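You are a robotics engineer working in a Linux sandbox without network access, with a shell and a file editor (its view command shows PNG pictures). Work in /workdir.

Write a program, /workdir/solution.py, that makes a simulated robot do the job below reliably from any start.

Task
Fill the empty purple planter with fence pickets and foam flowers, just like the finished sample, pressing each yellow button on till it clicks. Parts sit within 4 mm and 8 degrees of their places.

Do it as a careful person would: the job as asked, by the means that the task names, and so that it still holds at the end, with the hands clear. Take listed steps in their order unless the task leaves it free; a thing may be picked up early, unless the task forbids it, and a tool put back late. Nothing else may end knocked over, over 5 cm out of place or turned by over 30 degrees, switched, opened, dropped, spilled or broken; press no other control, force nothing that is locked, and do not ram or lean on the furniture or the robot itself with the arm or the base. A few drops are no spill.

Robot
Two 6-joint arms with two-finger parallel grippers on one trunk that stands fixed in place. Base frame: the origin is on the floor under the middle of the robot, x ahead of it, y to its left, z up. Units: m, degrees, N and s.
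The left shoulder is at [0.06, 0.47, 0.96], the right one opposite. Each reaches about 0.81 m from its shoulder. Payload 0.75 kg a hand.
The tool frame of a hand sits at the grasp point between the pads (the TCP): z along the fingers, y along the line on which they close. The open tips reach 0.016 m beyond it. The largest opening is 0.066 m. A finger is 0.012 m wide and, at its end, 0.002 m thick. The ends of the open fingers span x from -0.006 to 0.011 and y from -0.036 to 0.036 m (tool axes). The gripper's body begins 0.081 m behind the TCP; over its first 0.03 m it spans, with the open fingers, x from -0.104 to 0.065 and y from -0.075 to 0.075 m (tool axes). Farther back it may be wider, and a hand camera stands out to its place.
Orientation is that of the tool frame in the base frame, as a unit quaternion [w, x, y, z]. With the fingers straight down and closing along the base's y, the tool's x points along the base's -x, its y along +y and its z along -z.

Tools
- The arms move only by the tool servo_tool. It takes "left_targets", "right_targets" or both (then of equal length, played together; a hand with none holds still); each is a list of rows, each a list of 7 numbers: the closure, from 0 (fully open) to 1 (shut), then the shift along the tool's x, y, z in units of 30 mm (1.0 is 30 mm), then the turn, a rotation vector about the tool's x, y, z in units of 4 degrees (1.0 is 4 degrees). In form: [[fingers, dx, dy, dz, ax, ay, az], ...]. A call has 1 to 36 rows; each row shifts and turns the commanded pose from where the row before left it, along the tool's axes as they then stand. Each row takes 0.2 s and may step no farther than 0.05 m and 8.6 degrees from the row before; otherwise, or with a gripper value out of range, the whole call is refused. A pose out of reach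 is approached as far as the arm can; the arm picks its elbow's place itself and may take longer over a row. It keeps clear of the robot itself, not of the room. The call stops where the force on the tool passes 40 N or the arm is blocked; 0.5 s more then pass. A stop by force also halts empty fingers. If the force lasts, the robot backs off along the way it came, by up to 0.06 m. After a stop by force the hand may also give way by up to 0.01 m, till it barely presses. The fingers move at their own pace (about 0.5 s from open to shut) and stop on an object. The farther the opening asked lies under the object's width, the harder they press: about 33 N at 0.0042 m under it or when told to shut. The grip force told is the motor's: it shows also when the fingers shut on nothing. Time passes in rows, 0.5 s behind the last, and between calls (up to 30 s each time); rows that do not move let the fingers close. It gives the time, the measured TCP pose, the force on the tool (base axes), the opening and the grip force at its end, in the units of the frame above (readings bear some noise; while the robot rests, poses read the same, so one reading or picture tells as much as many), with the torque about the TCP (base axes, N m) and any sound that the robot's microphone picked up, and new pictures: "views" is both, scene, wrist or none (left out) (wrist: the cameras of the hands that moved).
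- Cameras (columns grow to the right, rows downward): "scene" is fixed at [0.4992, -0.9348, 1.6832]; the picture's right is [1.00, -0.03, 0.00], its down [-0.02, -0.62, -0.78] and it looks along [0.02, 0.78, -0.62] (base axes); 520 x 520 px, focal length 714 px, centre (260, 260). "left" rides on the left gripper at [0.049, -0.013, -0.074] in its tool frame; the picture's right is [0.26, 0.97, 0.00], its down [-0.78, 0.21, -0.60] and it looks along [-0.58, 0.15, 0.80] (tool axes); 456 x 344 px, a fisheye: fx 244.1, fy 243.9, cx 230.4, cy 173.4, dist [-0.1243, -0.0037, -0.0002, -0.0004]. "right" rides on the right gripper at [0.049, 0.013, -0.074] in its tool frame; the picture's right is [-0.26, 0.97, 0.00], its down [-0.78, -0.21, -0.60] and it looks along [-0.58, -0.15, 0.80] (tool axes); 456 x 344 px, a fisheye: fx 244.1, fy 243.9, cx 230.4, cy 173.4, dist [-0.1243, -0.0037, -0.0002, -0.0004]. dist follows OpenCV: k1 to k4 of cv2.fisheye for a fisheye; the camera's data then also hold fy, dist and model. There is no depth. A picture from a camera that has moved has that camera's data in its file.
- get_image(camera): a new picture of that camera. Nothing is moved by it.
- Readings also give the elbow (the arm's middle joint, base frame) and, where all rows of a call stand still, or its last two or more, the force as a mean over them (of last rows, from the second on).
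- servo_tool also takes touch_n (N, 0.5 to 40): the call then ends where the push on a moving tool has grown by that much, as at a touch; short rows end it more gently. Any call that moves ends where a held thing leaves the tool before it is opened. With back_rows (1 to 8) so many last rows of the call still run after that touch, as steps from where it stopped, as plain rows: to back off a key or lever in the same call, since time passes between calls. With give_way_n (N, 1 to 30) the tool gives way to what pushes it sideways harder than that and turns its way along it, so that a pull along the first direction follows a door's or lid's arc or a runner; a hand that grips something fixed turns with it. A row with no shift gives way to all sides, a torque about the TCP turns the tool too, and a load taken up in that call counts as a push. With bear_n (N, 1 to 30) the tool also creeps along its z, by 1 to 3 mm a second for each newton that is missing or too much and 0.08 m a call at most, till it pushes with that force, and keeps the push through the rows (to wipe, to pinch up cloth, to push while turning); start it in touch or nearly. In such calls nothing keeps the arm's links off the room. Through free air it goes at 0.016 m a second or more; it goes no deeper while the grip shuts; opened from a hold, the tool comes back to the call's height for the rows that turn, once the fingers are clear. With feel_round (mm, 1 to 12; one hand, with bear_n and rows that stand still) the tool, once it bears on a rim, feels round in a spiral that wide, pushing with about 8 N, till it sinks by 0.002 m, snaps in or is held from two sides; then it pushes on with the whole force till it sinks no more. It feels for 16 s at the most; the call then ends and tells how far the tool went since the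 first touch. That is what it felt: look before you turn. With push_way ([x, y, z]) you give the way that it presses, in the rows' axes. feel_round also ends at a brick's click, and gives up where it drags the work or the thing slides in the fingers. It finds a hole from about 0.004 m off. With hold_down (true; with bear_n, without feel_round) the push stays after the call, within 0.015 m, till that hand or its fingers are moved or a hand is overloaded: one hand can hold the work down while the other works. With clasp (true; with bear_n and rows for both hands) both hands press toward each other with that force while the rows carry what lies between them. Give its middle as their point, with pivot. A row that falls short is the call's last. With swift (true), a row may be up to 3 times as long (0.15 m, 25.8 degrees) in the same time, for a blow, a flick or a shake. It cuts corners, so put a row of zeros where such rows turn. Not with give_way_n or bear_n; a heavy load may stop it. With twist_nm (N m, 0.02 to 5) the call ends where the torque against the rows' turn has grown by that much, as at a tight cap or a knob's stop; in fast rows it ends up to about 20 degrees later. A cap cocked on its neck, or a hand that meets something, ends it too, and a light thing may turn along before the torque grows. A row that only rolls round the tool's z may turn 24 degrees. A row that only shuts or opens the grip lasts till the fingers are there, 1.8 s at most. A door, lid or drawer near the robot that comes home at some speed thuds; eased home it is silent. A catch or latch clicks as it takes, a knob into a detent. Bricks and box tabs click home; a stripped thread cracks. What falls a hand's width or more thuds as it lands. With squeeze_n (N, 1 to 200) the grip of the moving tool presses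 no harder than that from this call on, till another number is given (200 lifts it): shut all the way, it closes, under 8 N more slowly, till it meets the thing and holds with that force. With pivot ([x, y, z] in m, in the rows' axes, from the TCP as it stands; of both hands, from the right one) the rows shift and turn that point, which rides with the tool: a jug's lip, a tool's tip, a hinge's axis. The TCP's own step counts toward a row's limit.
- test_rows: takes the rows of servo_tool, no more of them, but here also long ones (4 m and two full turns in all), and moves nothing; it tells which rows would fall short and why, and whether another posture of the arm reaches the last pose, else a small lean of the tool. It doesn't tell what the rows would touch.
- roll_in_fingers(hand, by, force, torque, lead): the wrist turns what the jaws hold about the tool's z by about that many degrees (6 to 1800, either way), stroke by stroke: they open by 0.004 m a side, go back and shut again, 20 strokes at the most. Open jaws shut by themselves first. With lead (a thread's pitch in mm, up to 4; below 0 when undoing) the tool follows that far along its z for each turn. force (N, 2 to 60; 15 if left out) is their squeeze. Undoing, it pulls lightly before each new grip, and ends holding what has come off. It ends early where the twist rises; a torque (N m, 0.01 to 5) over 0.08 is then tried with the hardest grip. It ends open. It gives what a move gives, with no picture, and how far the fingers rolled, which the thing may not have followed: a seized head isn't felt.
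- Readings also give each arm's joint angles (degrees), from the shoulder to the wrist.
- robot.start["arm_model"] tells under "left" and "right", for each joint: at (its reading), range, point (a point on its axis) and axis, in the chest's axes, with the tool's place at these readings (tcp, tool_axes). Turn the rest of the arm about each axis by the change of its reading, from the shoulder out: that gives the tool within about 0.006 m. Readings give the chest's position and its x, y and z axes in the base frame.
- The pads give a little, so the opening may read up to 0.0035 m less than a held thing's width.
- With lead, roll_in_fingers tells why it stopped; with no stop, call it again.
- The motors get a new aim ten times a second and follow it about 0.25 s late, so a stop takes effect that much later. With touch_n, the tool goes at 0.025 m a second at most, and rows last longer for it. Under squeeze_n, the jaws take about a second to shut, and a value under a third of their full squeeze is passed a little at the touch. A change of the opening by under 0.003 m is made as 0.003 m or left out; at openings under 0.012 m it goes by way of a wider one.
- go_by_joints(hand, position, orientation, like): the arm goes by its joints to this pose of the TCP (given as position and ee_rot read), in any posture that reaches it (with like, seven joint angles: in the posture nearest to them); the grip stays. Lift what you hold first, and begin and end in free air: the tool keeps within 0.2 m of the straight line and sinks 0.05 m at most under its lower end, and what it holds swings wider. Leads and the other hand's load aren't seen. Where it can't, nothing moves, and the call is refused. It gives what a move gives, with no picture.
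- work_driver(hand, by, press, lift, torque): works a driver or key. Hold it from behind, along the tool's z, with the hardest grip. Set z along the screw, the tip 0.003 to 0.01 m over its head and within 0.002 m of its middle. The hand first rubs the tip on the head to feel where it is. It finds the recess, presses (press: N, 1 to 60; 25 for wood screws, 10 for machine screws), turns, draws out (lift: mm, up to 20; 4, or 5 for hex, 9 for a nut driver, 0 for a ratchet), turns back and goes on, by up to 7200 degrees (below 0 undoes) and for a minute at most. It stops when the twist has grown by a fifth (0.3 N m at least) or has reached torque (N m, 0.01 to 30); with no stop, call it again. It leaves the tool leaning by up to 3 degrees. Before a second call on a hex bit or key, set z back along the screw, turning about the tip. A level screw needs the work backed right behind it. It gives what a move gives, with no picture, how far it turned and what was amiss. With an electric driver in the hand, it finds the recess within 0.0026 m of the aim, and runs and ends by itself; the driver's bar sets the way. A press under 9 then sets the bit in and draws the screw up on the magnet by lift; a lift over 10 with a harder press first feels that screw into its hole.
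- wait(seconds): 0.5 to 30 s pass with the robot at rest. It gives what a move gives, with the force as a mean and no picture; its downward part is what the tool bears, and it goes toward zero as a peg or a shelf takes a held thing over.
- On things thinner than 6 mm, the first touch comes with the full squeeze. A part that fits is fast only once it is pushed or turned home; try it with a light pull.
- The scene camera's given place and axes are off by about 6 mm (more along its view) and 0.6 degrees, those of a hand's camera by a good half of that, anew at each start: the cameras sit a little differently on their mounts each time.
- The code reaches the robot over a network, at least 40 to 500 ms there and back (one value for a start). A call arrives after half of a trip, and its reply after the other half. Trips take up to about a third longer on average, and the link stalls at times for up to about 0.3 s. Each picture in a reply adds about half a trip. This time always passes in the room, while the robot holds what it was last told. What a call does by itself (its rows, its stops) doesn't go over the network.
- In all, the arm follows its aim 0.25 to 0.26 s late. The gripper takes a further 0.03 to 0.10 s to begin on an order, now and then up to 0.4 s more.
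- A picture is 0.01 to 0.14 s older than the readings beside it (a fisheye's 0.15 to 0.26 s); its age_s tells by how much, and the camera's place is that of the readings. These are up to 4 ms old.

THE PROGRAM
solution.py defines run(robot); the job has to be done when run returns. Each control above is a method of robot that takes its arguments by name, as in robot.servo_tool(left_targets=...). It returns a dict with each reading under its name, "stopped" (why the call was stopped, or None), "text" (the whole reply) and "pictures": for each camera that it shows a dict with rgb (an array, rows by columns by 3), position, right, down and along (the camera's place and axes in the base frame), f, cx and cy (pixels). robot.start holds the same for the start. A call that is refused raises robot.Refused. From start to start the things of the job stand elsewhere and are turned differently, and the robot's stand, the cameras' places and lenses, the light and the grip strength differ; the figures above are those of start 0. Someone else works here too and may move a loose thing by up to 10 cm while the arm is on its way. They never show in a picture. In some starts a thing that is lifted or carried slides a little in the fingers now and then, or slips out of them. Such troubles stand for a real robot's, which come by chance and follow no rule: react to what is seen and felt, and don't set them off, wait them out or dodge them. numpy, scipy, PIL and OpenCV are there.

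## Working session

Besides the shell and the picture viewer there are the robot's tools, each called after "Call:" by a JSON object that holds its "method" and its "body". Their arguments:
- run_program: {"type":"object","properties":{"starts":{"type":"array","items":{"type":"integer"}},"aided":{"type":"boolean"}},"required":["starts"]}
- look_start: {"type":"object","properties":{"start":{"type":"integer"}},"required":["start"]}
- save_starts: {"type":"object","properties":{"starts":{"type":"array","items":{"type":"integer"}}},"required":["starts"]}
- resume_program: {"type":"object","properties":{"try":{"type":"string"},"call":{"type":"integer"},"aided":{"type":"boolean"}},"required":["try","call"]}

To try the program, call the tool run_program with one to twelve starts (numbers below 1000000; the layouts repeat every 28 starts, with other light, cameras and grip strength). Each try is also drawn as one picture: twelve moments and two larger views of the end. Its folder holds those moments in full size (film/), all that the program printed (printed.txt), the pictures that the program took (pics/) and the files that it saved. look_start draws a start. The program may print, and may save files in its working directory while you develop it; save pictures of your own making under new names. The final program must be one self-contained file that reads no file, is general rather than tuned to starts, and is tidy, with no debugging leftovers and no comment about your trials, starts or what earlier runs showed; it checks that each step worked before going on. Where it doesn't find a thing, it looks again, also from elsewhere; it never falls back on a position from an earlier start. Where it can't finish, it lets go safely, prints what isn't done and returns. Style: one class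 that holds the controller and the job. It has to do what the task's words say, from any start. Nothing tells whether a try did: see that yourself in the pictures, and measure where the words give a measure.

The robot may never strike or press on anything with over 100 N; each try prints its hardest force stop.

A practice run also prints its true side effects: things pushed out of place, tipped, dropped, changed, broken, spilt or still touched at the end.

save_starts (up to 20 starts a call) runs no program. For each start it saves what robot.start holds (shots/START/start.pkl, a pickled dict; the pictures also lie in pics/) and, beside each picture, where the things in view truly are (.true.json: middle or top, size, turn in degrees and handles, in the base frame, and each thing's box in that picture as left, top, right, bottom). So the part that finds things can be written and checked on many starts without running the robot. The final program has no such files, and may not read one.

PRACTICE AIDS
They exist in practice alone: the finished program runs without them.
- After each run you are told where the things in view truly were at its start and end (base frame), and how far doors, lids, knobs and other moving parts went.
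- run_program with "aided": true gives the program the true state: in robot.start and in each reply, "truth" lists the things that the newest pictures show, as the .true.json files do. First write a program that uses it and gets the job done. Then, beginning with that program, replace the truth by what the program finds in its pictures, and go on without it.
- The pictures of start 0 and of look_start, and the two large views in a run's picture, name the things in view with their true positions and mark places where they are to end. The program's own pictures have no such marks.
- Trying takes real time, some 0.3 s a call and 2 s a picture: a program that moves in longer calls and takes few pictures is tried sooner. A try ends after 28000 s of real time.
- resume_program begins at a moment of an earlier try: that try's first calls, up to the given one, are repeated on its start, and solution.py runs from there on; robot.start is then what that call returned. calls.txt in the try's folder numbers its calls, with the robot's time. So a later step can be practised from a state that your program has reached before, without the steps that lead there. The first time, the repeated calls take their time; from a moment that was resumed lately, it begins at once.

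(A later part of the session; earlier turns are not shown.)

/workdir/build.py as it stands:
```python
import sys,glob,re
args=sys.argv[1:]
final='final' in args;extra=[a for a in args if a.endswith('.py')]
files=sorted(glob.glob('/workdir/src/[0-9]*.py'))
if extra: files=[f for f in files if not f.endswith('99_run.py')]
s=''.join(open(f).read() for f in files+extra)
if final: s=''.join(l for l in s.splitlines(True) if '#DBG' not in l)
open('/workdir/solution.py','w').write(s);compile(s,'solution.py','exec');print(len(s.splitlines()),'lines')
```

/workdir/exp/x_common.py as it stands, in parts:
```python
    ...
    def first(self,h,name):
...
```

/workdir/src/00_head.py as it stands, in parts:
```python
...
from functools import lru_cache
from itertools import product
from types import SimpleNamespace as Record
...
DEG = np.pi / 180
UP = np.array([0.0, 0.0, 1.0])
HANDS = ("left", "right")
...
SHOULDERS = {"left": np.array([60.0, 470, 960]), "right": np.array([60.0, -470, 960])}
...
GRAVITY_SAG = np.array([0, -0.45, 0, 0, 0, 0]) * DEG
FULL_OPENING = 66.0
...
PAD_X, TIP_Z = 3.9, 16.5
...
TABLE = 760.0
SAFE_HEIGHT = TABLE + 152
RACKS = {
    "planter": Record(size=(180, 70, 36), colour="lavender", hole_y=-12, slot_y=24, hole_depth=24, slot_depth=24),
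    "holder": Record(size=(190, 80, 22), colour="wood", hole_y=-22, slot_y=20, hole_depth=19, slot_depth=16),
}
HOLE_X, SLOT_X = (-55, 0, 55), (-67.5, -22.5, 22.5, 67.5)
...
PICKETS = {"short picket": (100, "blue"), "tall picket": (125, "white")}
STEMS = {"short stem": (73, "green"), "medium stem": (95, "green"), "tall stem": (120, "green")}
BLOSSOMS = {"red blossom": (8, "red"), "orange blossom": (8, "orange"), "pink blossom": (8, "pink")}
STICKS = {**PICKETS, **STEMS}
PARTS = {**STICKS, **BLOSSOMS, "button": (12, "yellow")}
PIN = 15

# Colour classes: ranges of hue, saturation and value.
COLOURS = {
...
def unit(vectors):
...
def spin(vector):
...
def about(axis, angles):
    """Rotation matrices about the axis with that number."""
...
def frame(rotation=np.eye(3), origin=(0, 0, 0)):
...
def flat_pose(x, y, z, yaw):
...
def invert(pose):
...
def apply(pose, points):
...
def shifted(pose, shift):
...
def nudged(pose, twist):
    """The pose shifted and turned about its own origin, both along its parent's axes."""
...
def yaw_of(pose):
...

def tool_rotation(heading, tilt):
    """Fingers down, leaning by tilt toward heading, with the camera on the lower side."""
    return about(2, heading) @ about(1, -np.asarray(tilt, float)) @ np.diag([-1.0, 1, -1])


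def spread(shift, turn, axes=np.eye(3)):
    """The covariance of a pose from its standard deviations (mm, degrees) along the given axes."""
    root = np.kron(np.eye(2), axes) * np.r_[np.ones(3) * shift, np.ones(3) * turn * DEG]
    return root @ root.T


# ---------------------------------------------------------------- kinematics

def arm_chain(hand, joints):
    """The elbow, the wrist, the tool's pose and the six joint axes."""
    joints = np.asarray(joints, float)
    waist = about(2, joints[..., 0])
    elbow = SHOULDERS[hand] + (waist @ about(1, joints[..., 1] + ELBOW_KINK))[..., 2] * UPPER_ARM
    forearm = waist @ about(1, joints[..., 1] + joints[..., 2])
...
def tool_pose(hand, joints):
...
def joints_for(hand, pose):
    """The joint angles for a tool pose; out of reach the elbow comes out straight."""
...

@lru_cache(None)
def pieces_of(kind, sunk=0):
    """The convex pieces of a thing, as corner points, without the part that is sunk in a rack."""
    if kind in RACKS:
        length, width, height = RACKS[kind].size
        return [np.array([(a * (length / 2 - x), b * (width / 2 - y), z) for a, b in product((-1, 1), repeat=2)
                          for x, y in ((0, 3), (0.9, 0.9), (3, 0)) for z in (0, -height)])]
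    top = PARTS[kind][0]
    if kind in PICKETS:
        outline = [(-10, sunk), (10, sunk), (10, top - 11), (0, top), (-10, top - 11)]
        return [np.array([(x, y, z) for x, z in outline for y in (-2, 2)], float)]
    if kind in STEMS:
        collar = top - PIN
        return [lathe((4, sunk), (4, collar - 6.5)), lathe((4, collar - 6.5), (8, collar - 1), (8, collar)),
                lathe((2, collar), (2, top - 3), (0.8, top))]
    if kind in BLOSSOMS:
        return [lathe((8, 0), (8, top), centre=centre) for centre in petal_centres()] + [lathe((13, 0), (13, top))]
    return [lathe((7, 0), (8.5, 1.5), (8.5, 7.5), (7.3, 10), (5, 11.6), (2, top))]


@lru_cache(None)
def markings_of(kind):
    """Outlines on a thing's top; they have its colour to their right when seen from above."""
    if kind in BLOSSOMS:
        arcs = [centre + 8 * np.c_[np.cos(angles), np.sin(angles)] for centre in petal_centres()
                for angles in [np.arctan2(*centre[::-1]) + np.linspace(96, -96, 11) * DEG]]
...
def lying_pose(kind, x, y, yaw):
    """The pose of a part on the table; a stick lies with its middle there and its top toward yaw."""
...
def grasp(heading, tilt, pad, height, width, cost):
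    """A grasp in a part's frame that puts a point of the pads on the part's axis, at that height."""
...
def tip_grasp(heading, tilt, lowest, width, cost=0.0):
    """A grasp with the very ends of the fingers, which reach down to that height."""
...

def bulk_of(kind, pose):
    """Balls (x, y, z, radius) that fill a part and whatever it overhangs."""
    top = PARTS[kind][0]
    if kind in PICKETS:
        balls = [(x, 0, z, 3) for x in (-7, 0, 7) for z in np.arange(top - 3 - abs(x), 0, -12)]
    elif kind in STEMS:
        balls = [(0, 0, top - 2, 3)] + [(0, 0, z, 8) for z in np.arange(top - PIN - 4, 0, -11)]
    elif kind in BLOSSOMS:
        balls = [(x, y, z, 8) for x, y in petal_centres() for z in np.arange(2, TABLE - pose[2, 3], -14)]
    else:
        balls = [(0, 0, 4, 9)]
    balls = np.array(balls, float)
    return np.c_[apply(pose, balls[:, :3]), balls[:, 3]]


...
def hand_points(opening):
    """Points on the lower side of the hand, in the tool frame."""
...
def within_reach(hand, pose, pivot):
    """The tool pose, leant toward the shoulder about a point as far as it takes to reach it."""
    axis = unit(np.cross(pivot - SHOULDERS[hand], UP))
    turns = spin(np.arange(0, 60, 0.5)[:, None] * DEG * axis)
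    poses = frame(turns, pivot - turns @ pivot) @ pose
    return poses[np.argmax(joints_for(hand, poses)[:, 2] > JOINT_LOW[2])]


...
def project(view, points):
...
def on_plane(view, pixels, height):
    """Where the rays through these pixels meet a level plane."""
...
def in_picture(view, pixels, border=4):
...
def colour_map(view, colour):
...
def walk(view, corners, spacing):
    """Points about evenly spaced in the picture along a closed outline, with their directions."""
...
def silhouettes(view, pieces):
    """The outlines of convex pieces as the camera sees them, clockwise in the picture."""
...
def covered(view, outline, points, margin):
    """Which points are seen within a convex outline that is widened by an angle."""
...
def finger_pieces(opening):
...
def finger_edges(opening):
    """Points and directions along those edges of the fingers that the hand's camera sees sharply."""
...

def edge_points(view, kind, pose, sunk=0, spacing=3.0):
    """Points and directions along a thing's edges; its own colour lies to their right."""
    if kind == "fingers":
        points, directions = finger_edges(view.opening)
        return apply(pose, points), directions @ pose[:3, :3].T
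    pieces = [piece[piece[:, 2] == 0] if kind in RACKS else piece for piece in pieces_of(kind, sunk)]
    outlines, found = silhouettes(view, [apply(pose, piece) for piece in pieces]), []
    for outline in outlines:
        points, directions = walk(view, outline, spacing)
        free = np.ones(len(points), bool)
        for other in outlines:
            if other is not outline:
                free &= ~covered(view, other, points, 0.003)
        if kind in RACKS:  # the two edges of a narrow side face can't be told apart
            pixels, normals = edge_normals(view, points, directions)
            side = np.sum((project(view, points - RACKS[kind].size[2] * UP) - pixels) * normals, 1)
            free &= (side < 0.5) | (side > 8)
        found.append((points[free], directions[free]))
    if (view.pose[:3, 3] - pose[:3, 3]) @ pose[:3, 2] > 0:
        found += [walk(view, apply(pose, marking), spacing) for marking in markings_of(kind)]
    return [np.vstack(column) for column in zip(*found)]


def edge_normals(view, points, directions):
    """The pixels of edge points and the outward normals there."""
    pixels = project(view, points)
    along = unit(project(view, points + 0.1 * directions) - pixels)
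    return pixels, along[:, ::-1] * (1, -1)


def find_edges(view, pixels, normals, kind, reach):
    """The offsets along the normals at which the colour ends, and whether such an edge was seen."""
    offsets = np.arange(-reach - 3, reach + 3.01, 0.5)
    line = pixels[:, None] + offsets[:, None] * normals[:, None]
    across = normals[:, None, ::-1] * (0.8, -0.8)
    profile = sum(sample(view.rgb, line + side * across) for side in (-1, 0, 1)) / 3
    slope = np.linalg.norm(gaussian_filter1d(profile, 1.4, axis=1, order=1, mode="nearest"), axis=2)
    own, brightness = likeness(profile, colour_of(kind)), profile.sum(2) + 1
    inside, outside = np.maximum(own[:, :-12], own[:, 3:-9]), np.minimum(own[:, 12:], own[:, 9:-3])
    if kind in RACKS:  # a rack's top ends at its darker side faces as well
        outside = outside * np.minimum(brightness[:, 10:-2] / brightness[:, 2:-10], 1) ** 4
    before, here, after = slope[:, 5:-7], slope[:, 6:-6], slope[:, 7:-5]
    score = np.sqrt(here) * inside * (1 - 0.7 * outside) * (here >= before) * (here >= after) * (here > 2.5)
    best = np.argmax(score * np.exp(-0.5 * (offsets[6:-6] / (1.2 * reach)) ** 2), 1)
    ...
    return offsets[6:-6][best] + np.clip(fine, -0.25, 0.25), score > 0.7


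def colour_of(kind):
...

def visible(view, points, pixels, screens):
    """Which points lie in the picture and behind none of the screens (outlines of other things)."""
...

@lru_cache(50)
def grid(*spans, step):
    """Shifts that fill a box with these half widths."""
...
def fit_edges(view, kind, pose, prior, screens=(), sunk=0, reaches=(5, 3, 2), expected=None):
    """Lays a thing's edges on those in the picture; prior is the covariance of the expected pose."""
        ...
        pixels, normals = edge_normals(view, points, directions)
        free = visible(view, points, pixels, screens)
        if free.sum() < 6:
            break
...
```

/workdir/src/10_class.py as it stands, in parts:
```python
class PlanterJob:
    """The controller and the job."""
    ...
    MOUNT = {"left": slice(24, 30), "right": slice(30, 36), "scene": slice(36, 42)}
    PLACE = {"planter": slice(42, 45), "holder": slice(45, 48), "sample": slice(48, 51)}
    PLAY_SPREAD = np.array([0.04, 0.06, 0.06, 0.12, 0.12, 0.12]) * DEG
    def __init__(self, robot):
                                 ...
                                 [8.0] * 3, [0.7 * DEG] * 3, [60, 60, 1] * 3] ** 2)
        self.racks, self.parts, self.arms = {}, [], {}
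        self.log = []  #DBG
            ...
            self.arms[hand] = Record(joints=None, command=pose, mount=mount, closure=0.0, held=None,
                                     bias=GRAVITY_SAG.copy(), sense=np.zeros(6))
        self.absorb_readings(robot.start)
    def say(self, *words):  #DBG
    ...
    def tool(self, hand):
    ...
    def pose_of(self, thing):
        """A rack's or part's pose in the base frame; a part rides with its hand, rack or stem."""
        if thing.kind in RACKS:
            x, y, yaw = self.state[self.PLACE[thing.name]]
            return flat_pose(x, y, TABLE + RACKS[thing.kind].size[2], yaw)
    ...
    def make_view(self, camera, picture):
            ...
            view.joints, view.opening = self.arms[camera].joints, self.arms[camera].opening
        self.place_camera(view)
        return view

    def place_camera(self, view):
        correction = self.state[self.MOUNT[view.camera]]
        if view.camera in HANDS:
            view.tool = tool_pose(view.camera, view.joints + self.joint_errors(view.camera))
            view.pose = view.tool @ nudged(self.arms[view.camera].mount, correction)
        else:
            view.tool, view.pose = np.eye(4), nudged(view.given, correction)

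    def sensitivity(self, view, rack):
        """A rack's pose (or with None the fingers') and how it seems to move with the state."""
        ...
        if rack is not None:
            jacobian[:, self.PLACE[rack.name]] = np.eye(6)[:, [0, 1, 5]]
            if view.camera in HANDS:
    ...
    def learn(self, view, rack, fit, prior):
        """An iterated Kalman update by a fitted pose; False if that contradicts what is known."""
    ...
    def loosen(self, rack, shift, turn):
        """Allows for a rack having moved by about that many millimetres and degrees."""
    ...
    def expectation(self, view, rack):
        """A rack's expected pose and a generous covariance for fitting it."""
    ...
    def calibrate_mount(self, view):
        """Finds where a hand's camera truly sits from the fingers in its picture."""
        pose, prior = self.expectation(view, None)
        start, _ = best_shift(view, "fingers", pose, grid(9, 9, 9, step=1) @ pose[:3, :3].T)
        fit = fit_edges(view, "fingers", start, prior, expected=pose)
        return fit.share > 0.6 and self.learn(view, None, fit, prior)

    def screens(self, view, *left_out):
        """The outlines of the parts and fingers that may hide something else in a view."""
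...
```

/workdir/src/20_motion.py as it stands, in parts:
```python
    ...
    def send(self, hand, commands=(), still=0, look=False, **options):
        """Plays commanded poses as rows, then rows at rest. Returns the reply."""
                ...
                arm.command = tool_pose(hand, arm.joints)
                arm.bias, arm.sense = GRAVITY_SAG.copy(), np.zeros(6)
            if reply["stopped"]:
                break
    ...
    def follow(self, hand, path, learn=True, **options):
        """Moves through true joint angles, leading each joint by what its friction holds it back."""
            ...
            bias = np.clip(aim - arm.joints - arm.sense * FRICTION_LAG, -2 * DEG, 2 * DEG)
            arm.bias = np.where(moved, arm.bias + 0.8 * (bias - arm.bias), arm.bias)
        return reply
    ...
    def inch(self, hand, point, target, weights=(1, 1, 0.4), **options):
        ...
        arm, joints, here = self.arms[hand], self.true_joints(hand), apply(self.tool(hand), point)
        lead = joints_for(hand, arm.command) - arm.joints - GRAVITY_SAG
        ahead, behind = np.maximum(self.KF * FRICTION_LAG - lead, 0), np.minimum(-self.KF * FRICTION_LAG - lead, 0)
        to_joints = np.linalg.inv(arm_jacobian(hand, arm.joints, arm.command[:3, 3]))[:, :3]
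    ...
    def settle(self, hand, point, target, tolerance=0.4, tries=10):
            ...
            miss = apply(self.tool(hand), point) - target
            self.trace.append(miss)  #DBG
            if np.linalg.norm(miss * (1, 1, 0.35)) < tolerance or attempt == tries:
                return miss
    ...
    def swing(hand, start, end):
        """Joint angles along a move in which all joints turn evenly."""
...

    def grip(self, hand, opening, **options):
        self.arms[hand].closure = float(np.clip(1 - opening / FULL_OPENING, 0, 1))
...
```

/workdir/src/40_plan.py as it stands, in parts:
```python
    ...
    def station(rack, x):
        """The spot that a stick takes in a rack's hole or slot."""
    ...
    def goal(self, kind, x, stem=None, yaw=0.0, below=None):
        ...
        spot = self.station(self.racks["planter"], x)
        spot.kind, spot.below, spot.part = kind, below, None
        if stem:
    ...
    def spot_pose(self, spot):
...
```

```bash
cd /workdir; python3 - <<'E'
s=open('src/00_head.py').read()
# grasps
a=s.index('@lru_cache(None)\ndef grasps_of');b=s.index('def bulk_of')
s=s[:a]+'''@lru_cache(None)
def grasps_of(kind):
    top, grasps = PARTS[kind][0], []
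    for tilt in (0, 10, 18, 25, 31, 36, 42, 48, 56):
        sine, cosine = np.sin(tilt * DEG), np.cos(tilt * DEG)
        seen = 48 / max(sine - 0.06 * cosine, 0.1)  # held any higher, the foot is out of the picture
        if kind in PICKETS:
            grasps += [grasp(0, tilt, (PAD_X, 9), min(top - 22, seen), 4, 1.0),
                       grasp(90, tilt, (PAD_X, 9), min(top - 25, seen), 20, 0.0)]
        elif kind in STEMS:
            grasps.append(tip_grasp(0, tilt, top - PIN + 1.5, 4))
            height = min(top - PIN - (12 + 8 * cosine + 2.7 * sine) / max(sine - 0.34 * cosine, 0.1), seen)
            if height > 42:  # the shaft, with the collar behind the fingers
                grasps.append(grasp(0, tilt, (PAD_X, 9), height, 8, 0.5))
        elif tilt < 45:
            grasps.append(tip_grasp(90, tilt, 1.2, 42) if kind in BLOSSOMS else tip_grasp(0, tilt, 2.0, 17))
    if kind in STICKS:  # for a stick that lies on the table
        heading, width, height = (90, 20, 56) if kind in PICKETS else (0, 8, min(56, top - PIN - 33))
        grasps += [grasp(heading, tilt, (1, 14.5), height, width, 3.0) if height > 35
                   else tip_grasp(0, tilt, top - PIN + 1.5, 4, 3.0) for tilt in (56, 64)]
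        grasps.append(grasp(heading, 90, (PAD_X, 15), top / 2 - 6, width, 0.0))
    return grasps


'''+s[b:]
s=s.replace("SAFE_HEIGHT = TABLE + 152","SAFE_HEIGHT = TABLE + 158")
s=s.replace('''def tool_rotation(''','''def turned(pose, turn, pivot):
    """The pose turned about a point by a rotation vector (or by each of several)."""
    rotation = spin(turn)
    return frame(rotation, pivot - rotation @ pivot) @ pose


def tool_rotation(''')
s=s.replace('''    turns = spin(np.arange(0, 60, 0.5)[:, None] * DEG * axis)
    poses = frame(turns, pivot - turns @ pivot) @ pose
''','''    poses = turned(pose, np.arange(0, 60, 0.5)[:, None] * DEG * axis, pivot)
''')
a=s.index('def spread(');b=s.index('# ---------------------------------------------------------------- kinematics')
s=s[:a]+'''def spread(shift, turn, axes=np.eye(3), lever=(0, 0, 0)):
    """A pose's covariance from standard deviations (mm, degrees) along the given axes.

    The lever leads from the point that the pose turns about to its origin."""
    root = np.kron(np.eye(2), axes) * np.r_[np.ones(3) * shift, np.ones(3) * turn * DEG]
    root[:3] += np.cross(root[3:].T, lever).T
    return root @ root.T


'''+s[b:]
a=s.index('def edge_points(');b=s.index('def edge_normals')
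s=s[:a]+'''def edge_points(view, kind, pose, sunk=0, spacing=3.0):
    """Points and directions along a thing's edges; its own colour lies to their right."""
    if kind == "fingers":
        points, directions = finger_edges(view.opening)
        return apply(pose, points), directions @ pose[:3, :3].T
    pieces = [piece[piece[:, 2] == 0] if kind in RACKS else piece for piece in pieces_of(kind, sunk)]
    outlines = [] if kind in BLOSSOMS else silhouettes(view, [apply(pose, piece) for piece in pieces])
    found = [walk(view, apply(pose, marking), spacing) for marking in markings_of(kind)]
    for outline in outlines:
        points, directions = walk(view, outline, spacing)
        free = np.ones(len(points), bool)
        for other in outlines:
            if other is not outline:
                free &= ~covered(view, other, points, 0.003)
        if sunk:  # the rim of a hole is no edge of the stick in it
            free &= apply(invert(pose), points)[:, 2] > sunk + 0.5
        if kind in RACKS:  # the two edges of a narrow side face can't be told apart
            pixels, normals = edge_normals(view, points, directions)
            side = np.sum((project(view, points - RACKS[kind].size[2] * UP) - pixels) * normals, 1)
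            free &= (side < 0.5) | (side > 8)
        found.append((points[free], directions[free]))
    return [np.vstack(column) for column in zip(*found)]


'''+s[b:]
s=s.replace("    if kind in RACKS:  # a rack's top ends at its darker side faces as well","    if kind in RACKS or kind in BLOSSOMS:  # a top ends at its darker side faces as well")
a=s.index('def visible(');b=s.index('@lru_cache(50)')
s=s[:a]+'''def hidden(view, points, screens):
    """Which points lie behind one of the screens, which are the outlines of other things."""
    found = np.zeros(len(points), bool)
    distances = np.linalg.norm(points - view.pose[:3, 3], axis=1)
    for outline in screens:
        behind = distances > np.linalg.norm(outline - view.pose[:3, 3], axis=1).min()
        behind &= points[:, 2] < outline[:, 2].max() - 0.5
        if behind.any():
            found |= behind & covered(view, outline, points, 2 / view.focal[0])
    return found


def best_shift(view, kind, pose, shifts, screens=(), sunk=0):
    """Shifts a thing so that its edges lie best on its colour's borders.

    The score is the mean contrast there; the weight grows with the length of the edges in view."""
    points, directions = edge_points(view, kind, pose, sunk, spacing=4.0)
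    every = 1 + len(points) // 150
    points, directions = points[::every], directions[::every]
    if not len(points):
        return Record(pose=pose, score=0.0, weight=0)
    _, normals = edge_normals(view, points, directions)
    pixels = project(view, points + shifts[:, None])
    image, reach = colour_map(view, colour_of(kind)), 2.0 if view.camera in HANDS else 1.4
    contrast = sample(image, pixels - reach * normals) - sample(image, pixels + reach * normals)
    counted = in_picture(view, pixels) & ~hidden(view, points, screens)
    scores = np.sum(contrast * counted, 1) / (0.8 * counted.sum(1) + 0.2 * len(points))
    best = np.argmax(scores - 1e-3 * np.linalg.norm(shifts, axis=1))
    return Record(pose=shifted(pose, shifts[best]), score=scores[best], weight=every * counted[best].sum())


'''+s[b:]
s=s.replace("        free = visible(view, points, pixels, screens)\n","""        free = in_picture(view, pixels) & ~hidden(view, points, screens)
        free &= np.maximum(*sample(view.rgb, pixels + 3 * normals * [[[1]], [[-1]]]).max(2)) > 32  # not in the dark
""")
s+='''

def table_response(views, screens, kind):
    """A map of the table that peaks where a part of that kind lies, and the part's yaw there."""
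    x, y = np.meshgrid(np.arange(*WORK_AREA[0], MAP_STEP), np.arange(*WORK_AREA[1], MAP_STEP), indexing="ij")
    points = np.c_[x.ravel(), y.ravel(), np.full(x.size, TABLE + (4 if kind in STICKS else 7))]
    total, weights = np.zeros(x.size, np.float32), np.zeros(x.size, np.float32)
    for view, outlines in zip(views, screens):
        pixels, blocked = project(view, points), np.zeros(view.rgb.shape[:2], np.float32)
        for outline in outlines:
            cv2.fillPoly(blocked, [np.int32(project(view, walk(view, outline, 4)[0]))], 1)
        rays = view.pose[:3, 3] - points
        distances = np.linalg.norm(rays, axis=1)
        weight = np.minimum(view.focal[0] / distances * (rays[:, 2] / distances) ** 1.5, 1) ** 2
        weight *= in_picture(view, pixels) * (1 - sample(blocked, pixels))
        total += weight * sample(colour_map(view, colour_of(kind)), pixels)
        weights += weight
    image = (total / (weights + 0.005)).reshape(x.shape)
    half = (PARTS[kind][0] / 2 if kind in STICKS else 0)
    inner, outer = (7, 14) if kind in PICKETS else (3, 9) if kind in STEMS else (17, 26) if kind in BLOSSOMS else (6, 15)
    span = np.arange(-((half + outer + 8) // MAP_STEP), (half + outer + 8) // MAP_STEP + 1) * MAP_STEP
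    yaws, responses = np.arange(0, np.pi, 6 * DEG if half else np.pi), []
    for yaw in yaws:
        along, across = np.tensordot(about(2, -yaw)[:2, :2], np.meshgrid(span, span, indexing="ij"), 1)
        distance = np.hypot(np.maximum(abs(along) - max(half - inner - 3, 0), 0), across)
        core, surround = distance <= inner, (distance > outer) & (distance < outer + 6)
        responses.append(cv2.filter2D(image, -1, np.float32(core / core.sum() - 1.5 * surround / surround.sum())))
    return np.dstack([x, y, np.max(responses, 0), yaws[np.argmax(responses, 0)]])
'''
s=s.replace("PIN = 15\n","PIN = 15\nWORK_AREA, MAP_STEP = ((150, 720), (-450, 560)), 2\n")
s=s.replace("from itertools import product","from itertools import permutations, product")
open('src/00_head.py','w').write(s)

s=open('src/10_class.py').read()
s=s.replace('''    PLACE = {"planter": slice(42, 45), "holder": slice(45, 48), "sample": slice(48, 51)}''','''    PLACE = {"planter": slice(42, 45), "holder": slice(45, 48), "sample": slice(48, 51)}''')
s=s.replace("self.PLACE[thing.name]","thing.place").replace("self.PLACE[rack.name]","rack.place")
s=s.replace("self.racks, self.parts, self.arms = {}, [], {}","self.racks, self.arms, self.parts, self.goals, self.ghosts = {}, {}, [], [], []")
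s=s.replace('''        place = rack.place
        self.cov[place, place] +=''','''        self.cov[rack.place, rack.place] +=''')
s=s.replace("bias=GRAVITY_SAG.copy(), sense=np.zeros(6))","bias=GRAVITY_SAG.copy(), sense=np.zeros(6), parked=False)")
a=s.index('    def screens(')
s=s[:a]+'''    def screens(self, view, *left_out, racks=False):
        """The outlines of the things that may hide something else in a view."""
        things = [part for part in self.parts if part.pose is not None] + racks * list(self.racks.values())
        pieces = []
        for thing in things:
            if not any(thing is other for other in left_out):
                pose = self.pose_of(thing)
                pieces += [apply(pose, piece) for piece in pieces_of(thing.kind, getattr(thing, "sunk", 0))]
        pieces = [piece for piece in pieces if in_picture(view, project(view, piece), -30).any()]
        if view.camera in HANDS:
            pieces += [apply(view.tool, piece) for piece in finger_pieces(view.opening)]
        return silhouettes(view, pieces)

    def track(self, view, rack):
        """Refines the calibration and a rack's place; None if the view shows too little of the rack."""
        pose, prior = self.expectation(view, rack)
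        corners = apply(pose, pieces_of(rack.kind)[0])
        ray = pose[:3, 3] - view.pose[:3, 3]
        if in_picture(view, project(view, corners)).mean() < 0.2 or -unit(ray)[2] < 0.38:
            return None
        if np.trace(prior[:3, :3]) > 22 ** 2:
            return False
        fit = fit_edges(view, rack.kind, pose, prior, self.screens(view), reaches=(7, 4, 3, 2))
        self.last_fit = fit  #DBG
        if fit.count < 60:
            return None
        if fit.share < 0.7:
            return False
        if self.learn(view, rack, fit, prior):
            return True
        self.loosen(rack, 4, 2)
        return self.learn(view, rack, fit, prior)

    def rack_candidates(self, view, kind, near=None):
        """Fits a rack to each patch of its colour, the best fit first."""
        mask = cv2.morphologyEx(np.uint8(colour_map(view, colour_of(kind)) > 0.5), cv2.MORPH_OPEN, np.ones((2, 2)))
        count, labels = cv2.connectedComponents(cv2.morphologyEx(mask, cv2.MORPH_CLOSE, np.ones((5, 5))))
        height, fits = TABLE + RACKS[kind].size[2], []
        prior = spread((20, 20, 20 if view.camera in HANDS else 8), (3, 3, 15))
        screens = self.screens(view, *[part for part in self.parts if part.carrier not in HANDS])
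        for label in range(1, count):
            pixels = np.argwhere(labels == label)[:, ::-1]
            if len(pixels) < 200:
                continue
            points = on_plane(view, pixels, height - 5)[:, :2]
            middle, sides, angle = cv2.minAreaRect(np.float32(points))
            inside = all(low < value < high for value, (low, high) in zip(middle, WORK_AREA))
            if not (inside and 70 < max(sides) < 330 and min(sides) > 25):
                continue
            if near is not None and np.linalg.norm(middle - near[:2]) > 190:
                continue
            yaw = (angle + 90 * (sides[1] > sides[0])) * DEG
            shifts = grid(20 + abs(max(sides) - 185) // 8 * 4, 20 + abs(min(sides) - 75) // 8 * 4, 0, step=4)
            flips = []
            for flip in (0, np.pi):
                tries = [best_shift(view, kind, flat_pose(*middle, height, turn), shifts @ about(2, turn).T)
                         for turn in yaw + flip + np.arange(-16, 17, 4) * DEG]
                start = max(tries, key=lambda found: found.score).pose
                flips.append(fit_edges(view, kind, start, prior, screens, reaches=(7, 5, 3, 2, 2)))
            fits.append(max(flips, key=lambda fit: fit.share))
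            fits[-1].prior = prior
        return sorted((fit for fit in fits if fit.count >= 60), key=lambda fit: -fit.share)

    def adopt(self, view, rack, fit):
        """Takes a fit for a rack, wherever that was believed to be."""
        state, cov = self.state.copy(), self.cov.copy()
        self.state[rack.place] = *fit.pose[:2, 3], yaw_of(fit.pose)
        self.cov[rack.place] = self.cov[:, rack.place] = 0
        self.loosen(rack, 60, 30)
        if self.learn(view, rack, fit, fit.prior):
            return True
        self.state, self.cov = state, cov
        self.place_camera(view)
        return False

    def unclaimed(self, fits, *left_out):
        """Those fits that are not of another rack."""
        others = [self.pose_of(rack) for rack in self.racks.values() if not any(rack is out for out in left_out)]
        return [fit for fit in fits if all(np.linalg.norm((fit.pose - other)[:2, 3]) > 65 for other in others)]

    def refind(self, view, rack):
        """Looks for a rack around the place where it was expected."""
        pose = self.pose_of(rack)
        fits = [fit for fit in self.unclaimed(self.rack_candidates(view, rack.kind, pose[:3, 3]), rack)
                if np.linalg.norm(fit.pose[:2, 3] - pose[:2, 3]) < 150 and fit.pose[:2, 0] @ pose[:2, 0] > 0.3]
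        for fit in fits[:1]:
            if fit.share > 0.85 and self.learn(view, rack, fit, fit.prior):
                return True
            state = self.state.copy()
            self.state[rack.place] = *fit.pose[:2, 3], yaw_of(fit.pose)
            screens = self.screens(view)
            self.state = state
            again = fit_edges(view, rack.kind, fit.pose, fit.prior, screens, reaches=(3, 2, 2))
            again.prior = fit.prior
            self.say("  refind", fit.share, again.share, again.count, again.pose[:3, 3] - pose[:3, 3])  #DBG
            if again.share > 0.75 and again.count >= 60:
                return self.learn(view, rack, again, fit.prior) or self.adopt(view, rack, again)
        return False
'''
s=s.replace('''        start, _ = best_shift(view, "fingers", pose, grid(9, 9, 9, step=1) @ pose[:3, :3].T)
''','''        start = best_shift(view, "fingers", pose, grid(9, 9, 9, step=1) @ pose[:3, :3].T).pose
''')
open('src/10_class.py','w').write(s)

s=open('src/20_motion.py').read()
s=s.replace("arm.bias + 0.8 * (bias","arm.bias + 0.35 * (bias")
s=s.replace("arm.joints - GRAVITY_SAG\n","arm.joints - arm.bias\n").replace("self.KF","0.6").replace("            self.trace.append(miss)  #DBG\n","")
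s=s.replace("                arm.bias, arm.sense = GRAVITY_SAG.copy(), np.zeros(6)\n","                arm.sense = np.zeros(6)\n")
a=s.index('    def grip(')
s=s[:a]+'''    def lowest_point(self, hand, tool):
        """The lowest point of the hand and of what it holds, with the tool at that pose."""
        arm = self.arms[hand]
        points = hand_points(arm.opening)
        if arm.held:
            points = np.vstack([points, apply(arm.held.pose, np.vstack(pieces_of(arm.held.kind)))])
        points = apply(tool, points)
        return points[np.argmin(points[:, 2])]

    def ascent(self, hand, pose):
        """Tool poses from this one straight up to the safe height, leaning where the reach ends."""
        pivot = pose[:3, 3] if self.arms[hand].held is None else (pose @ self.arms[hand].held.pose)[:3, 3]
        poses, rise = [within_reach(hand, pose, pivot)], 0.0
        while (missing := SAFE_HEIGHT - self.lowest_point(hand, poses[-1])[2]) > 1 and rise < 300:
            rise += min(missing, 12 + rise / 2, 28)
            poses.append(within_reach(hand, shifted(pose, rise * UP), pivot + rise * UP))
        return poses

    def travel(self, hand, goal):
        """Goes up to the safe height, across, and down to a tool pose."""
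        other = HANDS[hand == "left"]
        if not self.arms[other].parked and goal is not PARKING[hand]:
            self.travel(other, PARKING[other])
        self.arms[hand].parked = goal is PARKING[hand]
        for _ in range(3):
            up, down = (joints_for(hand, np.array(self.ascent(hand, pose))) for pose in (self.tool(hand), goal))
            across = [joints_for(hand, self.ascent(hand, tool_pose(hand, joints))[-1])
                      for joints in self.swing(hand, up[-1], down[-1])]
            if not self.follow(hand, [*up[1:], up[-1], *across, *down[::-1]], still=2)["stopped"]:
                return
            self.check_hold(hand)
        raise RuntimeError("the %s arm is blocked" % hand)

    def grip(self, hand, opening, **options):
        self.arms[hand].closure = float(np.clip(1 - opening / FULL_OPENING, 0, 1))
        return self.send(hand, still=4, **options)
'''
open('src/20_motion.py','w').write(s)
s=open('src/00_head.py').read()
s=s.replace('''

# ---------------------------------------------------------------- kinematics
''','''

# ---------------------------------------------------------------- kinematics

PARKING = {"left": frame(tool_rotation(0.25, 0), (340, 545, 1080)), "right": frame(tool_rotation(-0.25, 0), (340, -545, 1080))}

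''')
open('src/00_head.py','w').write(s)
E
cat > src/30_see.py <<'E'

    # ------------------------------------------------------------ seeing

    def picture(self, camera, needed=None):
        """A new view from a camera at rest, calibrated on the racks that it shows."""
        reply = self.robot.get_image(camera=camera)
        self.log.append(dict(self.log[-1] if self.log else self.robot.start, **reply))  #DBG
        view = self.make_view(camera, reply["pictures"][camera])
        self.register(view, needed)
        self.log[-1].update(view_pose=view.pose, camera=camera, state=self.state.copy(), racks=[(r.kind, self.pose_of(r), 0) for r in self.racks.values()], parts=[(p.kind, self.pose_of(p), p.sunk) for p in self.parts if p.pose is not None], fits=[])  #DBG
        return view

    def register(self, view, needed=None):
        """Tracks the racks in a view; one that is needed or in plain sight is searched if it has gone."""
        view.tracked = {}
        for name, rack in sorted(self.racks.items(), key=lambda item: (item[0] != "planter", item[1] is not needed)):
            self.last_fit = None  #DBG
            found = self.track(view, rack)
            if self.last_fit is not None:  #DBG
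                self.say("  track", len(self.log) - 1, view.camera, name, found, self.last_fit.share, self.last_fit.count, getattr(self.last_fit, "chi", ""), getattr(self.last_fit, "surprise", np.zeros(6)) * np.r_[1, 1, 1, [1 / DEG] * 3])  #DBG
            middle = project(view, self.pose_of(rack)[:3, 3])
            if found is False and (rack is needed or in_picture(view, middle, 30)):
                found = self.refind(view, rack)
            view.tracked[name] = found

    def look_at(self, hand, point, turn=0.0, needed=None):
        """A view of a point from well above, with the hand turned that many degrees off the arm's line."""
        heading = np.arctan2(*(point - SHOULDERS[hand])[1::-1]) + turn * DEG
        rotation = tool_rotation(heading, 5 * DEG)
        pose = frame(rotation, point + rotation @ (20, 0, -1) * (1, 1, 0) + (TABLE + 235 - point[2]) * UP)
        pose[:2, 3] += 25 * rotation[:2, 0]
        self.travel(hand, within_reach(hand, pose, point))
        return self.picture(hand, needed)

    def discover_racks(self, views):
        """Adds the racks that are not known yet from the best fits in these views."""
        for name, least in (("planter", 0.85), ("holder", 0.6), ("sample", 0.55)):
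            kind = "holder" if name == "holder" else "planter"
            if name in self.racks or name != "planter" and "planter" not in self.racks:
                continue
            found = []
            for view in views:
                self.place_camera(view)
                found += [(fit, view) for fit in self.unclaimed(self.rack_candidates(view, kind)) if fit.share > least]
            found.sort(key=lambda pair: -(pair[0].share - 0.4) * np.sqrt(pair[0].count))
            self.say("discover", name, *["%s %.2f/%d (%d,%d,%d,%d)" % (v.camera, f.share, f.count, *f.pose[:3, 3], yaw_of(f.pose) / DEG) for f, v in found[:5]])  #DBG
            rack = Record(name=name, kind=kind, place=self.PLACE[name])
            if any(self.adopt(view, rack, fit) for fit, view in found[:3]):
                self.racks[name] = rack

    def evidence(self, views, kind, pose, sunk=0):
        """How much of the outline of a part at about that pose these views bear out."""
        total = 0.0
        for view in views:
            found = best_shift(view, kind, pose, grid(3, 3, 0, step=1.5), view.fingers, sunk)
            total += (found.score - 0.25) * found.weight
        return total

    def add_part(self, kind, spot, sample=False):
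        part = Record(kind=kind, carrier=spot.carrier, x=spot.x, pose=spot.pose, sunk=spot.sunk, sample=sample, misses=0)
        self.parts.append(part)
        return part

    def read_sticks(self, views, rack, blossoms=False):
        """Which pickets and stems stand in a rack, from left to right, and the evidence for that."""
        def backing(kind, x):
            spot = self.station(rack, x)
            return self.evidence(views, kind, self.spot_pose(spot), spot.sunk)

        scores = {(kind, x): backing(kind, x) for kinds, row in ((PICKETS, SLOT_X), (STEMS, HOLE_X))
                  for kind in kinds for x in row}
        pickets = max(permutations(2 * list(PICKETS)), key=lambda kinds: sum(map(scores.get, zip(kinds, SLOT_X))))
        stems = max(permutations(STEMS), key=lambda kinds: sum(map(scores.get, zip(kinds, HOLE_X))))
        self.say("sticks", rack.name, *["%s%d:%d" % (k[0] + k.split()[1][0], x, v) for (k, x), v in scores.items()])  #DBG
        return pickets, stems, scores

    def read_sample(self, views):
        """Sets the goals after the sample."""
        sample = self.racks["sample"]
        pickets, _, scores = self.read_sticks(views, sample)
        flowers = {}
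        for x, stem, blossom in product(HOLE_X, STEMS, BLOSSOMS):
            pose = self.spot_pose(self.station(sample, x)) @ flat_pose(0, 0, PARTS[stem][0] - PIN, 0)
            flowers[x, stem, blossom] = pose, self.evidence(views, blossom, pose)
        stems, blossoms = max(product(permutations(STEMS), permutations(BLOSSOMS)),
                              key=lambda pair: sum(flowers[key][1] for key in zip(HOLE_X, *pair)))
        self.goals = [self.goal(kind, x) for kind, x in zip(pickets, SLOT_X)]
        for x, stem, blossom in zip(HOLE_X, stems, blossoms):
            yaw = max(np.arange(-30, 30, 5) * DEG,
                      key=lambda yaw: self.evidence(views, blossom, flowers[x, stem, blossom][0] @ frame(about(2, yaw))))
            self.say("flower", x, stem, blossom, flowers[x, stem, blossom][1], yaw / DEG, sorted(int(v[1]) for k, v in flowers.items() if k[0] == x)[-2])  #DBG
            self.goals.append(self.goal(stem, x))
            self.goals.append(self.goal(blossom, x, stem, yaw, self.goals[-1]))
            self.goals.append(self.goal("button", x, stem, 0, self.goals[-1]))
        for goal in self.goals:
            self.add_part(goal.kind, Record(**{**vars(goal), "carrier": sample}), sample=True)

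    def find_on_table(self, views, kind, count, least=0.3):
        """Spots at which parts of a kind lie that are not yet accounted for, the likeliest first."""
        for view in views:
            self.place_camera(view)
        screens = [self.screens(view, racks=True) for view in views]
        response = table_response(views, screens, kind).reshape(-1, 4)
        for ghost, place in self.ghosts:
            if ghost == kind:
                response[np.linalg.norm(response[:, :2] - place, axis=1) < 12, 2] = 0
        spots = []
        while len(spots) < count:
            x, y, score, yaw = response[np.argmax(response[:, 2])]
            self.say("table", kind, x, y, score)  #DBG
            if score < least:
                break
            response[np.linalg.norm(response[:, :2] - (x, y), axis=1) < 16, 2] = 0
            yaws = np.arange(0, 60, 10) * DEG if kind in BLOSSOMS else (yaw, yaw + np.pi) if kind in STICKS else (0,)
            pose = max((lying_pose(kind, x, y, yaw) for yaw in yaws), key=lambda pose: self.evidence(views, kind, pose))
            spots.append(Record(carrier=None, x=None, pose=pose, sunk=0))
        return spots

    def tour(self):
        """Views of the whole work area from both hands and from the fixed camera."""
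        views = []
        for hand, stops in (("right", ((-160, 0), (60, 20), (-40, -35))), ("left", ((80, 0), (130, 40), (340, 0)))):
            for y, turn in stops:
                views.append(self.look_at(hand, np.array([400.0, y, TABLE + 30]), turn))
                self.calibrate_mount(views[-1])
                if "planter" not in self.racks:
                    self.discover_racks(views[-1:])
        self.travel("left", PARKING["left"])
        return views + [self.picture("scene")]

    def survey(self):
        """Finds the racks, what stands in them and what lies on the table."""
        views = [self.make_view(camera, self.robot.start["pictures"][camera]) for camera in HANDS]
        for view in views:
            self.calibrate_mount(view)
        views += self.tour()
        self.discover_racks(views)
        if len(self.racks) < 3:
            views = self.tour()
            self.discover_racks(views)
        if len(self.racks) < 3:
            raise RuntimeError("the planter, the sample or the holder can't be found")
        for view in views:
            self.place_camera(view)
        self.read_sample(views)
        holder = self.racks["holder"]
        pickets, stems, _ = self.read_sticks(views, holder)
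        for kind, x in zip(pickets + stems, SLOT_X + HOLE_X):
            self.add_part(kind, self.station(holder, x))
        for kind, count in [(blossom, 1) for blossom in BLOSSOMS] + [("button", 3)]:
            spots = self.find_on_table(views, kind, count)
            self.find_on_table(views, kind, count + 1, -1)  #DBG
            for spot in spots + [Record(carrier=None, x=None, pose=None, sunk=0)] * (count - len(spots)):
                self.add_part(kind, spot)
        places = [self.pose_of(part)[:2, 3] for part in self.parts if part.pose is not None]
        self.area = cv2.convexHull(np.float32(places))
E
python3 - <<'E'
s=open('/workdir/src/10_class.py').read()
s=s.replace('''        self.place_camera(view)
        return view

    def place_camera''','''        self.place_camera(view)
        return view

    def place_camera''')
s=s.replace('''            view.pose = view.tool @ nudged(self.arms[view.camera].mount, correction)
        else:
            view.tool, view.pose = np.eye(4), nudged(view.given, correction)
''','''            view.pose = view.tool @ nudged(self.arms[view.camera].mount, correction)
            view.fingers = silhouettes(view, [apply(view.tool, piece) for piece in finger_pieces(view.opening)])
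        else:
            view.tool, view.pose, view.fingers = np.eye(4), nudged(view.given, correction), []
''')
s=s.replace('''        if view.camera in HANDS:
            pieces += [apply(view.tool, piece) for piece in finger_pieces(view.opening)]
        return silhouettes(view, pieces)''','''        return silhouettes(view, pieces) + view.fingers''')
open('/workdir/src/10_class.py','w').write(s)
s=open('/workdir/src/40_plan.py').read()
s=s.replace("spot.kind, spot.below, spot.part = kind, below, None","spot.kind, spot.below, spot.part, spot.tries = kind, below, None, 0")
open('/workdir/src/40_plan.py','w').write(s)
E
cat > exp/x5.py <<'E'

    def check_hold(self,hand): pass
def run(robot):
    j=PlanterJob(robot);t=time.time()
    try: j.survey()
    except Exception: traceback.print_exc()
    j.say('cpu',time.process_time(),time.time()-t)
    pickle.dump(j.log,open('log.pkl','wb'));pickle.dump(dict(robot.start),open('start.pkl','wb'))
E
python3 build.py exp/x5.py
```

```text
1333 lines
```

Call:
{"method": "run_program", "body": {"starts": [1,8,12,18]}}

```text
start 1: the program ran to its end; ended at 42 s after 16 calls; force stops 0; side effects: none; picture: runs/014_start1/film.png
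truly, at the start (base frame, m): doll planter middle [0.332, 0.041, 0.778], turned 171.0 degrees; short fence picket middle [0.467, -0.158, 0.816], turned -90.0 degrees; tall fence picket middle [0.466, -0.203, 0.828], turned -90.0 degrees; tall fence picket middle [0.466, -0.068, 0.828], turned -90.0 degrees; short fence picket middle [0.467, -0.113, 0.816], turned -90.0 degrees; medium flower stem middle [0.428, -0.135, 0.81], turned -90.0 degrees; foam blossom middle [0.347, -0.149, 0.764], turned 78.0 degrees; tall flower stem middle [0.428, -0.19, 0.823], turned -90.0 degrees; foam blossom middle [0.433, 0.164, 0.764], turned 105.0 degrees; short flower stem middle [0.428, -0.08, 0.799], turned -90.0 degrees; foam blossom middle [0.349, 0.141, 0.764], turned 49.0 degrees; flower button middle [0.347, -0.048, 0.766], turned -169.0 degrees; flower button middle [0.288, 0.139, 0.766], turned 70.0 degrees; flower button middle [0.631, -0.185, 0.766], turned 120.0 degrees; stick holder middle [0.45, -0.135, 0.771], turned -90.0 degrees; glue dish middle [0.57, 0.105, 0.771], turned -90.0 degrees
truly, at the end (base frame, m): doll planter middle [0.332, 0.041, 0.778], turned 171.0 degrees; short fence picket middle [0.467, -0.158, 0.816], turned -90.0 degrees; tall fence picket middle [0.466, -0.203, 0.828], turned -90.0 degrees; tall fence picket middle [0.466, -0.068, 0.828], turned -90.0 degrees; short fence picket middle [0.467, -0.113, 0.816], turned -90.0 degrees; medium flower stem middle [0.428, -0.135, 0.81], turned -90.0 degrees; foam blossom middle [0.347, -0.149, 0.764], turned 78.0 degrees; tall flower stem middle [0.428, -0.19, 0.823], turned -90.0 degrees; foam blossom middle [0.433, 0.164, 0.764], turned 105.0 degrees; short flower stem middle [0.428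, -0.08, 0.799], turned -90.0 degrees; foam blossom middle [0.349, 0.141, 0.764], turned 49.0 degrees; flower button middle [0.347, -0.048, 0.766], turned -169.0 degrees; flower button middle [0.288, 0.139, 0.766], turned 70.0 degrees; flower button middle [0.631, -0.185, 0.766], turned 120.0 degrees; sample planter middle [0.421, 0.357, 0.829], turned -90.0 degrees; foam strip middle [0.583, 0.52, 0.761], turned -95.0 degrees
truly, parts that move: glue gun trigger slides from 0 (shut) to 10 (open) mm: -0 at the start, -0 to -0 on the way, -0 at the end; punch lever turns from 0 (shut) to 20 (open) degrees: -0 at the start, -0 to -0 on the way, -0 at the end

start 8: the program ran to its end; ended at 38 s after 16 calls; force stops 0; side effects: none; picture: runs/014_start8/film.png
truly, at the start (base frame, m): doll planter middle [0.453, 0.09, 0.778], turned -96.0 degrees; short fence picket middle [0.488, -0.153, 0.816], turned -90.0 degrees; tall fence picket middle [0.487, -0.198, 0.828], turned -90.0 degrees; tall fence picket middle [0.487, -0.063, 0.828], turned -90.0 degrees; short fence picket middle [0.488, -0.108, 0.816], turned -90.0 degrees; medium flower stem middle [0.449, -0.131, 0.81], turned -90.0 degrees; foam blossom middle [0.383, -0.064, 0.764], turned 137.0 degrees; tall flower stem middle [0.449, -0.186, 0.823], turned -90.0 degrees; foam blossom middle [0.287, 0.085, 0.764], turned -50.0 degrees; short flower stem middle [0.449, -0.076, 0.799], turned -90.0 degrees; foam blossom middle [0.289, 0.239, 0.764], turned 29.0 degrees; flower button middle [0.289, 0.01, 0.766], turned -51.0 degrees; flower button middle [0.284, -0.132, 0.766], turned -155.0 degrees; flower button middle [0.294, -0.035, 0.766], turned 147.0 degrees; stick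 holder middle [0.471, -0.131, 0.771], turned -90.0 degrees; sample planter middle [0.405, 0.299, 0.829], turned -76.0 degrees
truly, at the end (base frame, m): doll planter middle [0.453, 0.09, 0.778], turned -96.0 degrees; short fence picket middle [0.488, -0.153, 0.816], turned -90.0 degrees; tall fence picket middle [0.487, -0.198, 0.828], turned -90.0 degrees; tall fence picket middle [0.487, -0.063, 0.828], turned -90.0 degrees; short fence picket middle [0.488, -0.108, 0.816], turned -90.0 degrees; medium flower stem middle [0.449, -0.131, 0.81], turned -90.0 degrees; foam blossom middle [0.383, -0.064, 0.764], turned 137.0 degrees; tall flower stem middle [0.449, -0.186, 0.823], turned -90.0 degrees; foam blossom middle [0.287, 0.085, 0.764], turned -50.0 degrees; short flower stem middle [0.449, -0.076, 0.799], turned -90.0 degrees; foam blossom middle [0.289, 0.239, 0.764], turned 29.0 degrees; flower button middle [0.289, 0.01, 0.766], turned -51.0 degrees; flower button middle [0.284, -0.132, 0.766], turned -155.0 degrees; flower button middle [0.294, -0.035, 0.766], turned 147.0 degrees; sample planter middle [0.405, 0.299, 0.829], turned -76.0 degrees; foam strip middle [0.583, 0.52, 0.761], turned -95.0 degrees
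truly, parts that move: glue gun trigger slides from 0 (shut) to 10 (open) mm: -0 at the start, -0 to -0 on the way, -0 at the end; punch lever turns from 0 (shut) to 20 (open) degrees: -0 at the start, -0 to -0 on the way, -0 at the end

start 12: the program ran to its end; ended at 35 s after 16 calls; force stops 0; side effects: none; picture: runs/014_start12/film.png
truly, at the start (base frame, m): doll planter middle [0.437, 0.104, 0.778], turned -90.0 degrees; short fence picket middle [0.474, -0.144, 0.816], turned -82.0 degrees; tall fence picket middle [0.479, -0.189, 0.828], turned -82.0 degrees; tall fence picket middle [0.461, -0.055, 0.828], turned -82.0 degrees; short fence picket middle [0.468, -0.1, 0.816], turned -82.0 degrees; medium flower stem middle [0.433, -0.127, 0.81], turned -82.0 degrees; foam blossom middle [0.342, 0.163, 0.764], turned 1.0 degrees; tall flower stem middle [0.44, -0.182, 0.823], turned -82.0 degrees; foam blossom middle [0.361, 0.091, 0.764], turned -2.0 degrees; short flower stem middle [0.425, -0.073, 0.799], turned -82.0 degrees; foam blossom middle [0.265, 0.152, 0.764], turned 97.0 degrees; flower button middle [0.306, -0.015, 0.766], turned -144.0 degrees; flower button middle [0.309, 0.083, 0.766], turned -98.0 degrees; flower button middle [0.351, -0.113, 0.766], turned 90.0 degrees; stick holder middle [0.454, -0.124, 0.771], turned -82.0 degrees; sample planter middle [0.419, 0.396, 0.829], turned -73.0 degrees
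truly, at the end (base frame, m): doll planter middle [0.437, 0.104, 0.778], turned -90.0 degrees; short fence picket middle [0.474, -0.144, 0.816], turned -82.0 degrees; tall fence picket middle [0.479, -0.189, 0.828], turned -82.0 degrees; tall fence picket middle [0.461, -0.055, 0.828], turned -82.0 degrees; short fence picket middle [0.468, -0.1, 0.816], turned -82.0 degrees; medium flower stem middle [0.433, -0.127, 0.81], turned -82.0 degrees; foam blossom middle [0.342, 0.163, 0.764], turned 1.0 degrees; tall flower stem middle [0.44, -0.182, 0.823], turned -82.0 degrees; foam blossom middle [0.361, 0.091, 0.764], turned -2.0 degrees; short flower stem middle [0.425, -0.073, 0.799], turned -82.0 degrees; foam blossom middle [0.265, 0.152, 0.764], turned 97.0 degrees; flower button middle [0.306, -0.015, 0.766], turned -144.0 degrees; flower button middle [0.309, 0.083, 0.766], turned -98.0 degrees; flower button middle [0.351, -0.113, 0.766], turned 90.0 degrees; sample planter middle [0.419, 0.396, 0.829], turned -73.0 degrees; foam strip middle [0.583, 0.52, 0.761], turned -95.0 degrees
truly, parts that move: glue gun trigger slides from 0 (shut) to 10 (open) mm: -0 at the start, -0 to -0 on the way, -0 at the end; punch lever turns from 0 (shut) to 20 (open) degrees: -0 at the start, -0 to -0 on the way, -0 at the end

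start 18: the program ran to its end; ended at 40 s after 16 calls; force stops 0; side effects: none; picture: runs/014_start18/film.png
truly, at the start (base frame, m): doll planter middle [0.374, 0.153, 0.778], turned -178.0 degrees; short fence picket middle [0.482, -0.055, 0.816], turned -79.0 degrees; tall fence picket middle [0.489, -0.099, 0.828], turned -79.0 degrees; tall fence picket middle [0.464, 0.033, 0.828], turned -79.0 degrees; short fence picket middle [0.473, -0.011, 0.816], turned -79.0 degrees; medium flower stem middle [0.439, -0.04, 0.81], turned -79.0 degrees; foam blossom middle [0.333, -0.013, 0.764], turned 15.0 degrees; tall flower stem middle [0.45, -0.094, 0.823], turned -79.0 degrees; foam blossom middle [0.34, 0.245, 0.764], turned -109.0 degrees; short flower stem middle [0.429, 0.014, 0.799], turned -79.0 degrees; foam blossom middle [0.35, 0.339, 0.764], turned -77.0 degrees; flower button middle [0.273, 0.275, 0.766], turned 51.0 degrees; flower button middle [0.343, 0.08, 0.766], turned 157.0 degrees; flower button middle [0.271, 0.051, 0.766], turned -61.0 degrees; stick holder middle [0.461, -0.036, 0.771], turned -79.0 degrees; hot glue gun middle [0.597, 0.033, 0.775], turned -90.0 degrees
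truly, at the end (base frame, m): doll planter middle [0.374, 0.153, 0.778], turned -178.0 degrees; short fence picket middle [0.482, -0.055, 0.816], turned -79.0 degrees; tall fence picket middle [0.489, -0.099, 0.828], turned -79.0 degrees; tall fence picket middle [0.464, 0.033, 0.828], turned -79.0 degrees; short fence picket middle [0.473, -0.011, 0.816], turned -79.0 degrees; medium flower stem middle [0.439, -0.04, 0.81], turned -79.0 degrees; foam blossom middle [0.333, -0.013, 0.764], turned 15.0 degrees; tall flower stem middle [0.45, -0.094, 0.823], turned -79.0 degrees; foam blossom middle [0.34, 0.245, 0.764], turned -109.0 degrees; short flower stem middle [0.429, 0.014, 0.799], turned -79.0 degrees; foam blossom middle [0.35, 0.339, 0.764], turned -77.0 degrees; flower button middle [0.273, 0.275, 0.766], turned 51.0 degrees; flower button middle [0.343, 0.08, 0.766], turned 157.0 degrees; flower button middle [0.271, 0.051, 0.766], turned -61.0 degrees; sample planter middle [0.408, 0.494, 0.829], turned -72.0 degrees; foam strip middle [0.575, 0.51, 0.761], turned -87.0 degrees
truly, parts that move: glue gun trigger slides from 0 (shut) to 10 (open) mm: -0 at the start, -0 to -0 on the way, -0 at the end; punch lever turns from 0 (shut) to 20 (open) degrees: -0 at the start, -0 to -0 on the way, -0 at the end
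```

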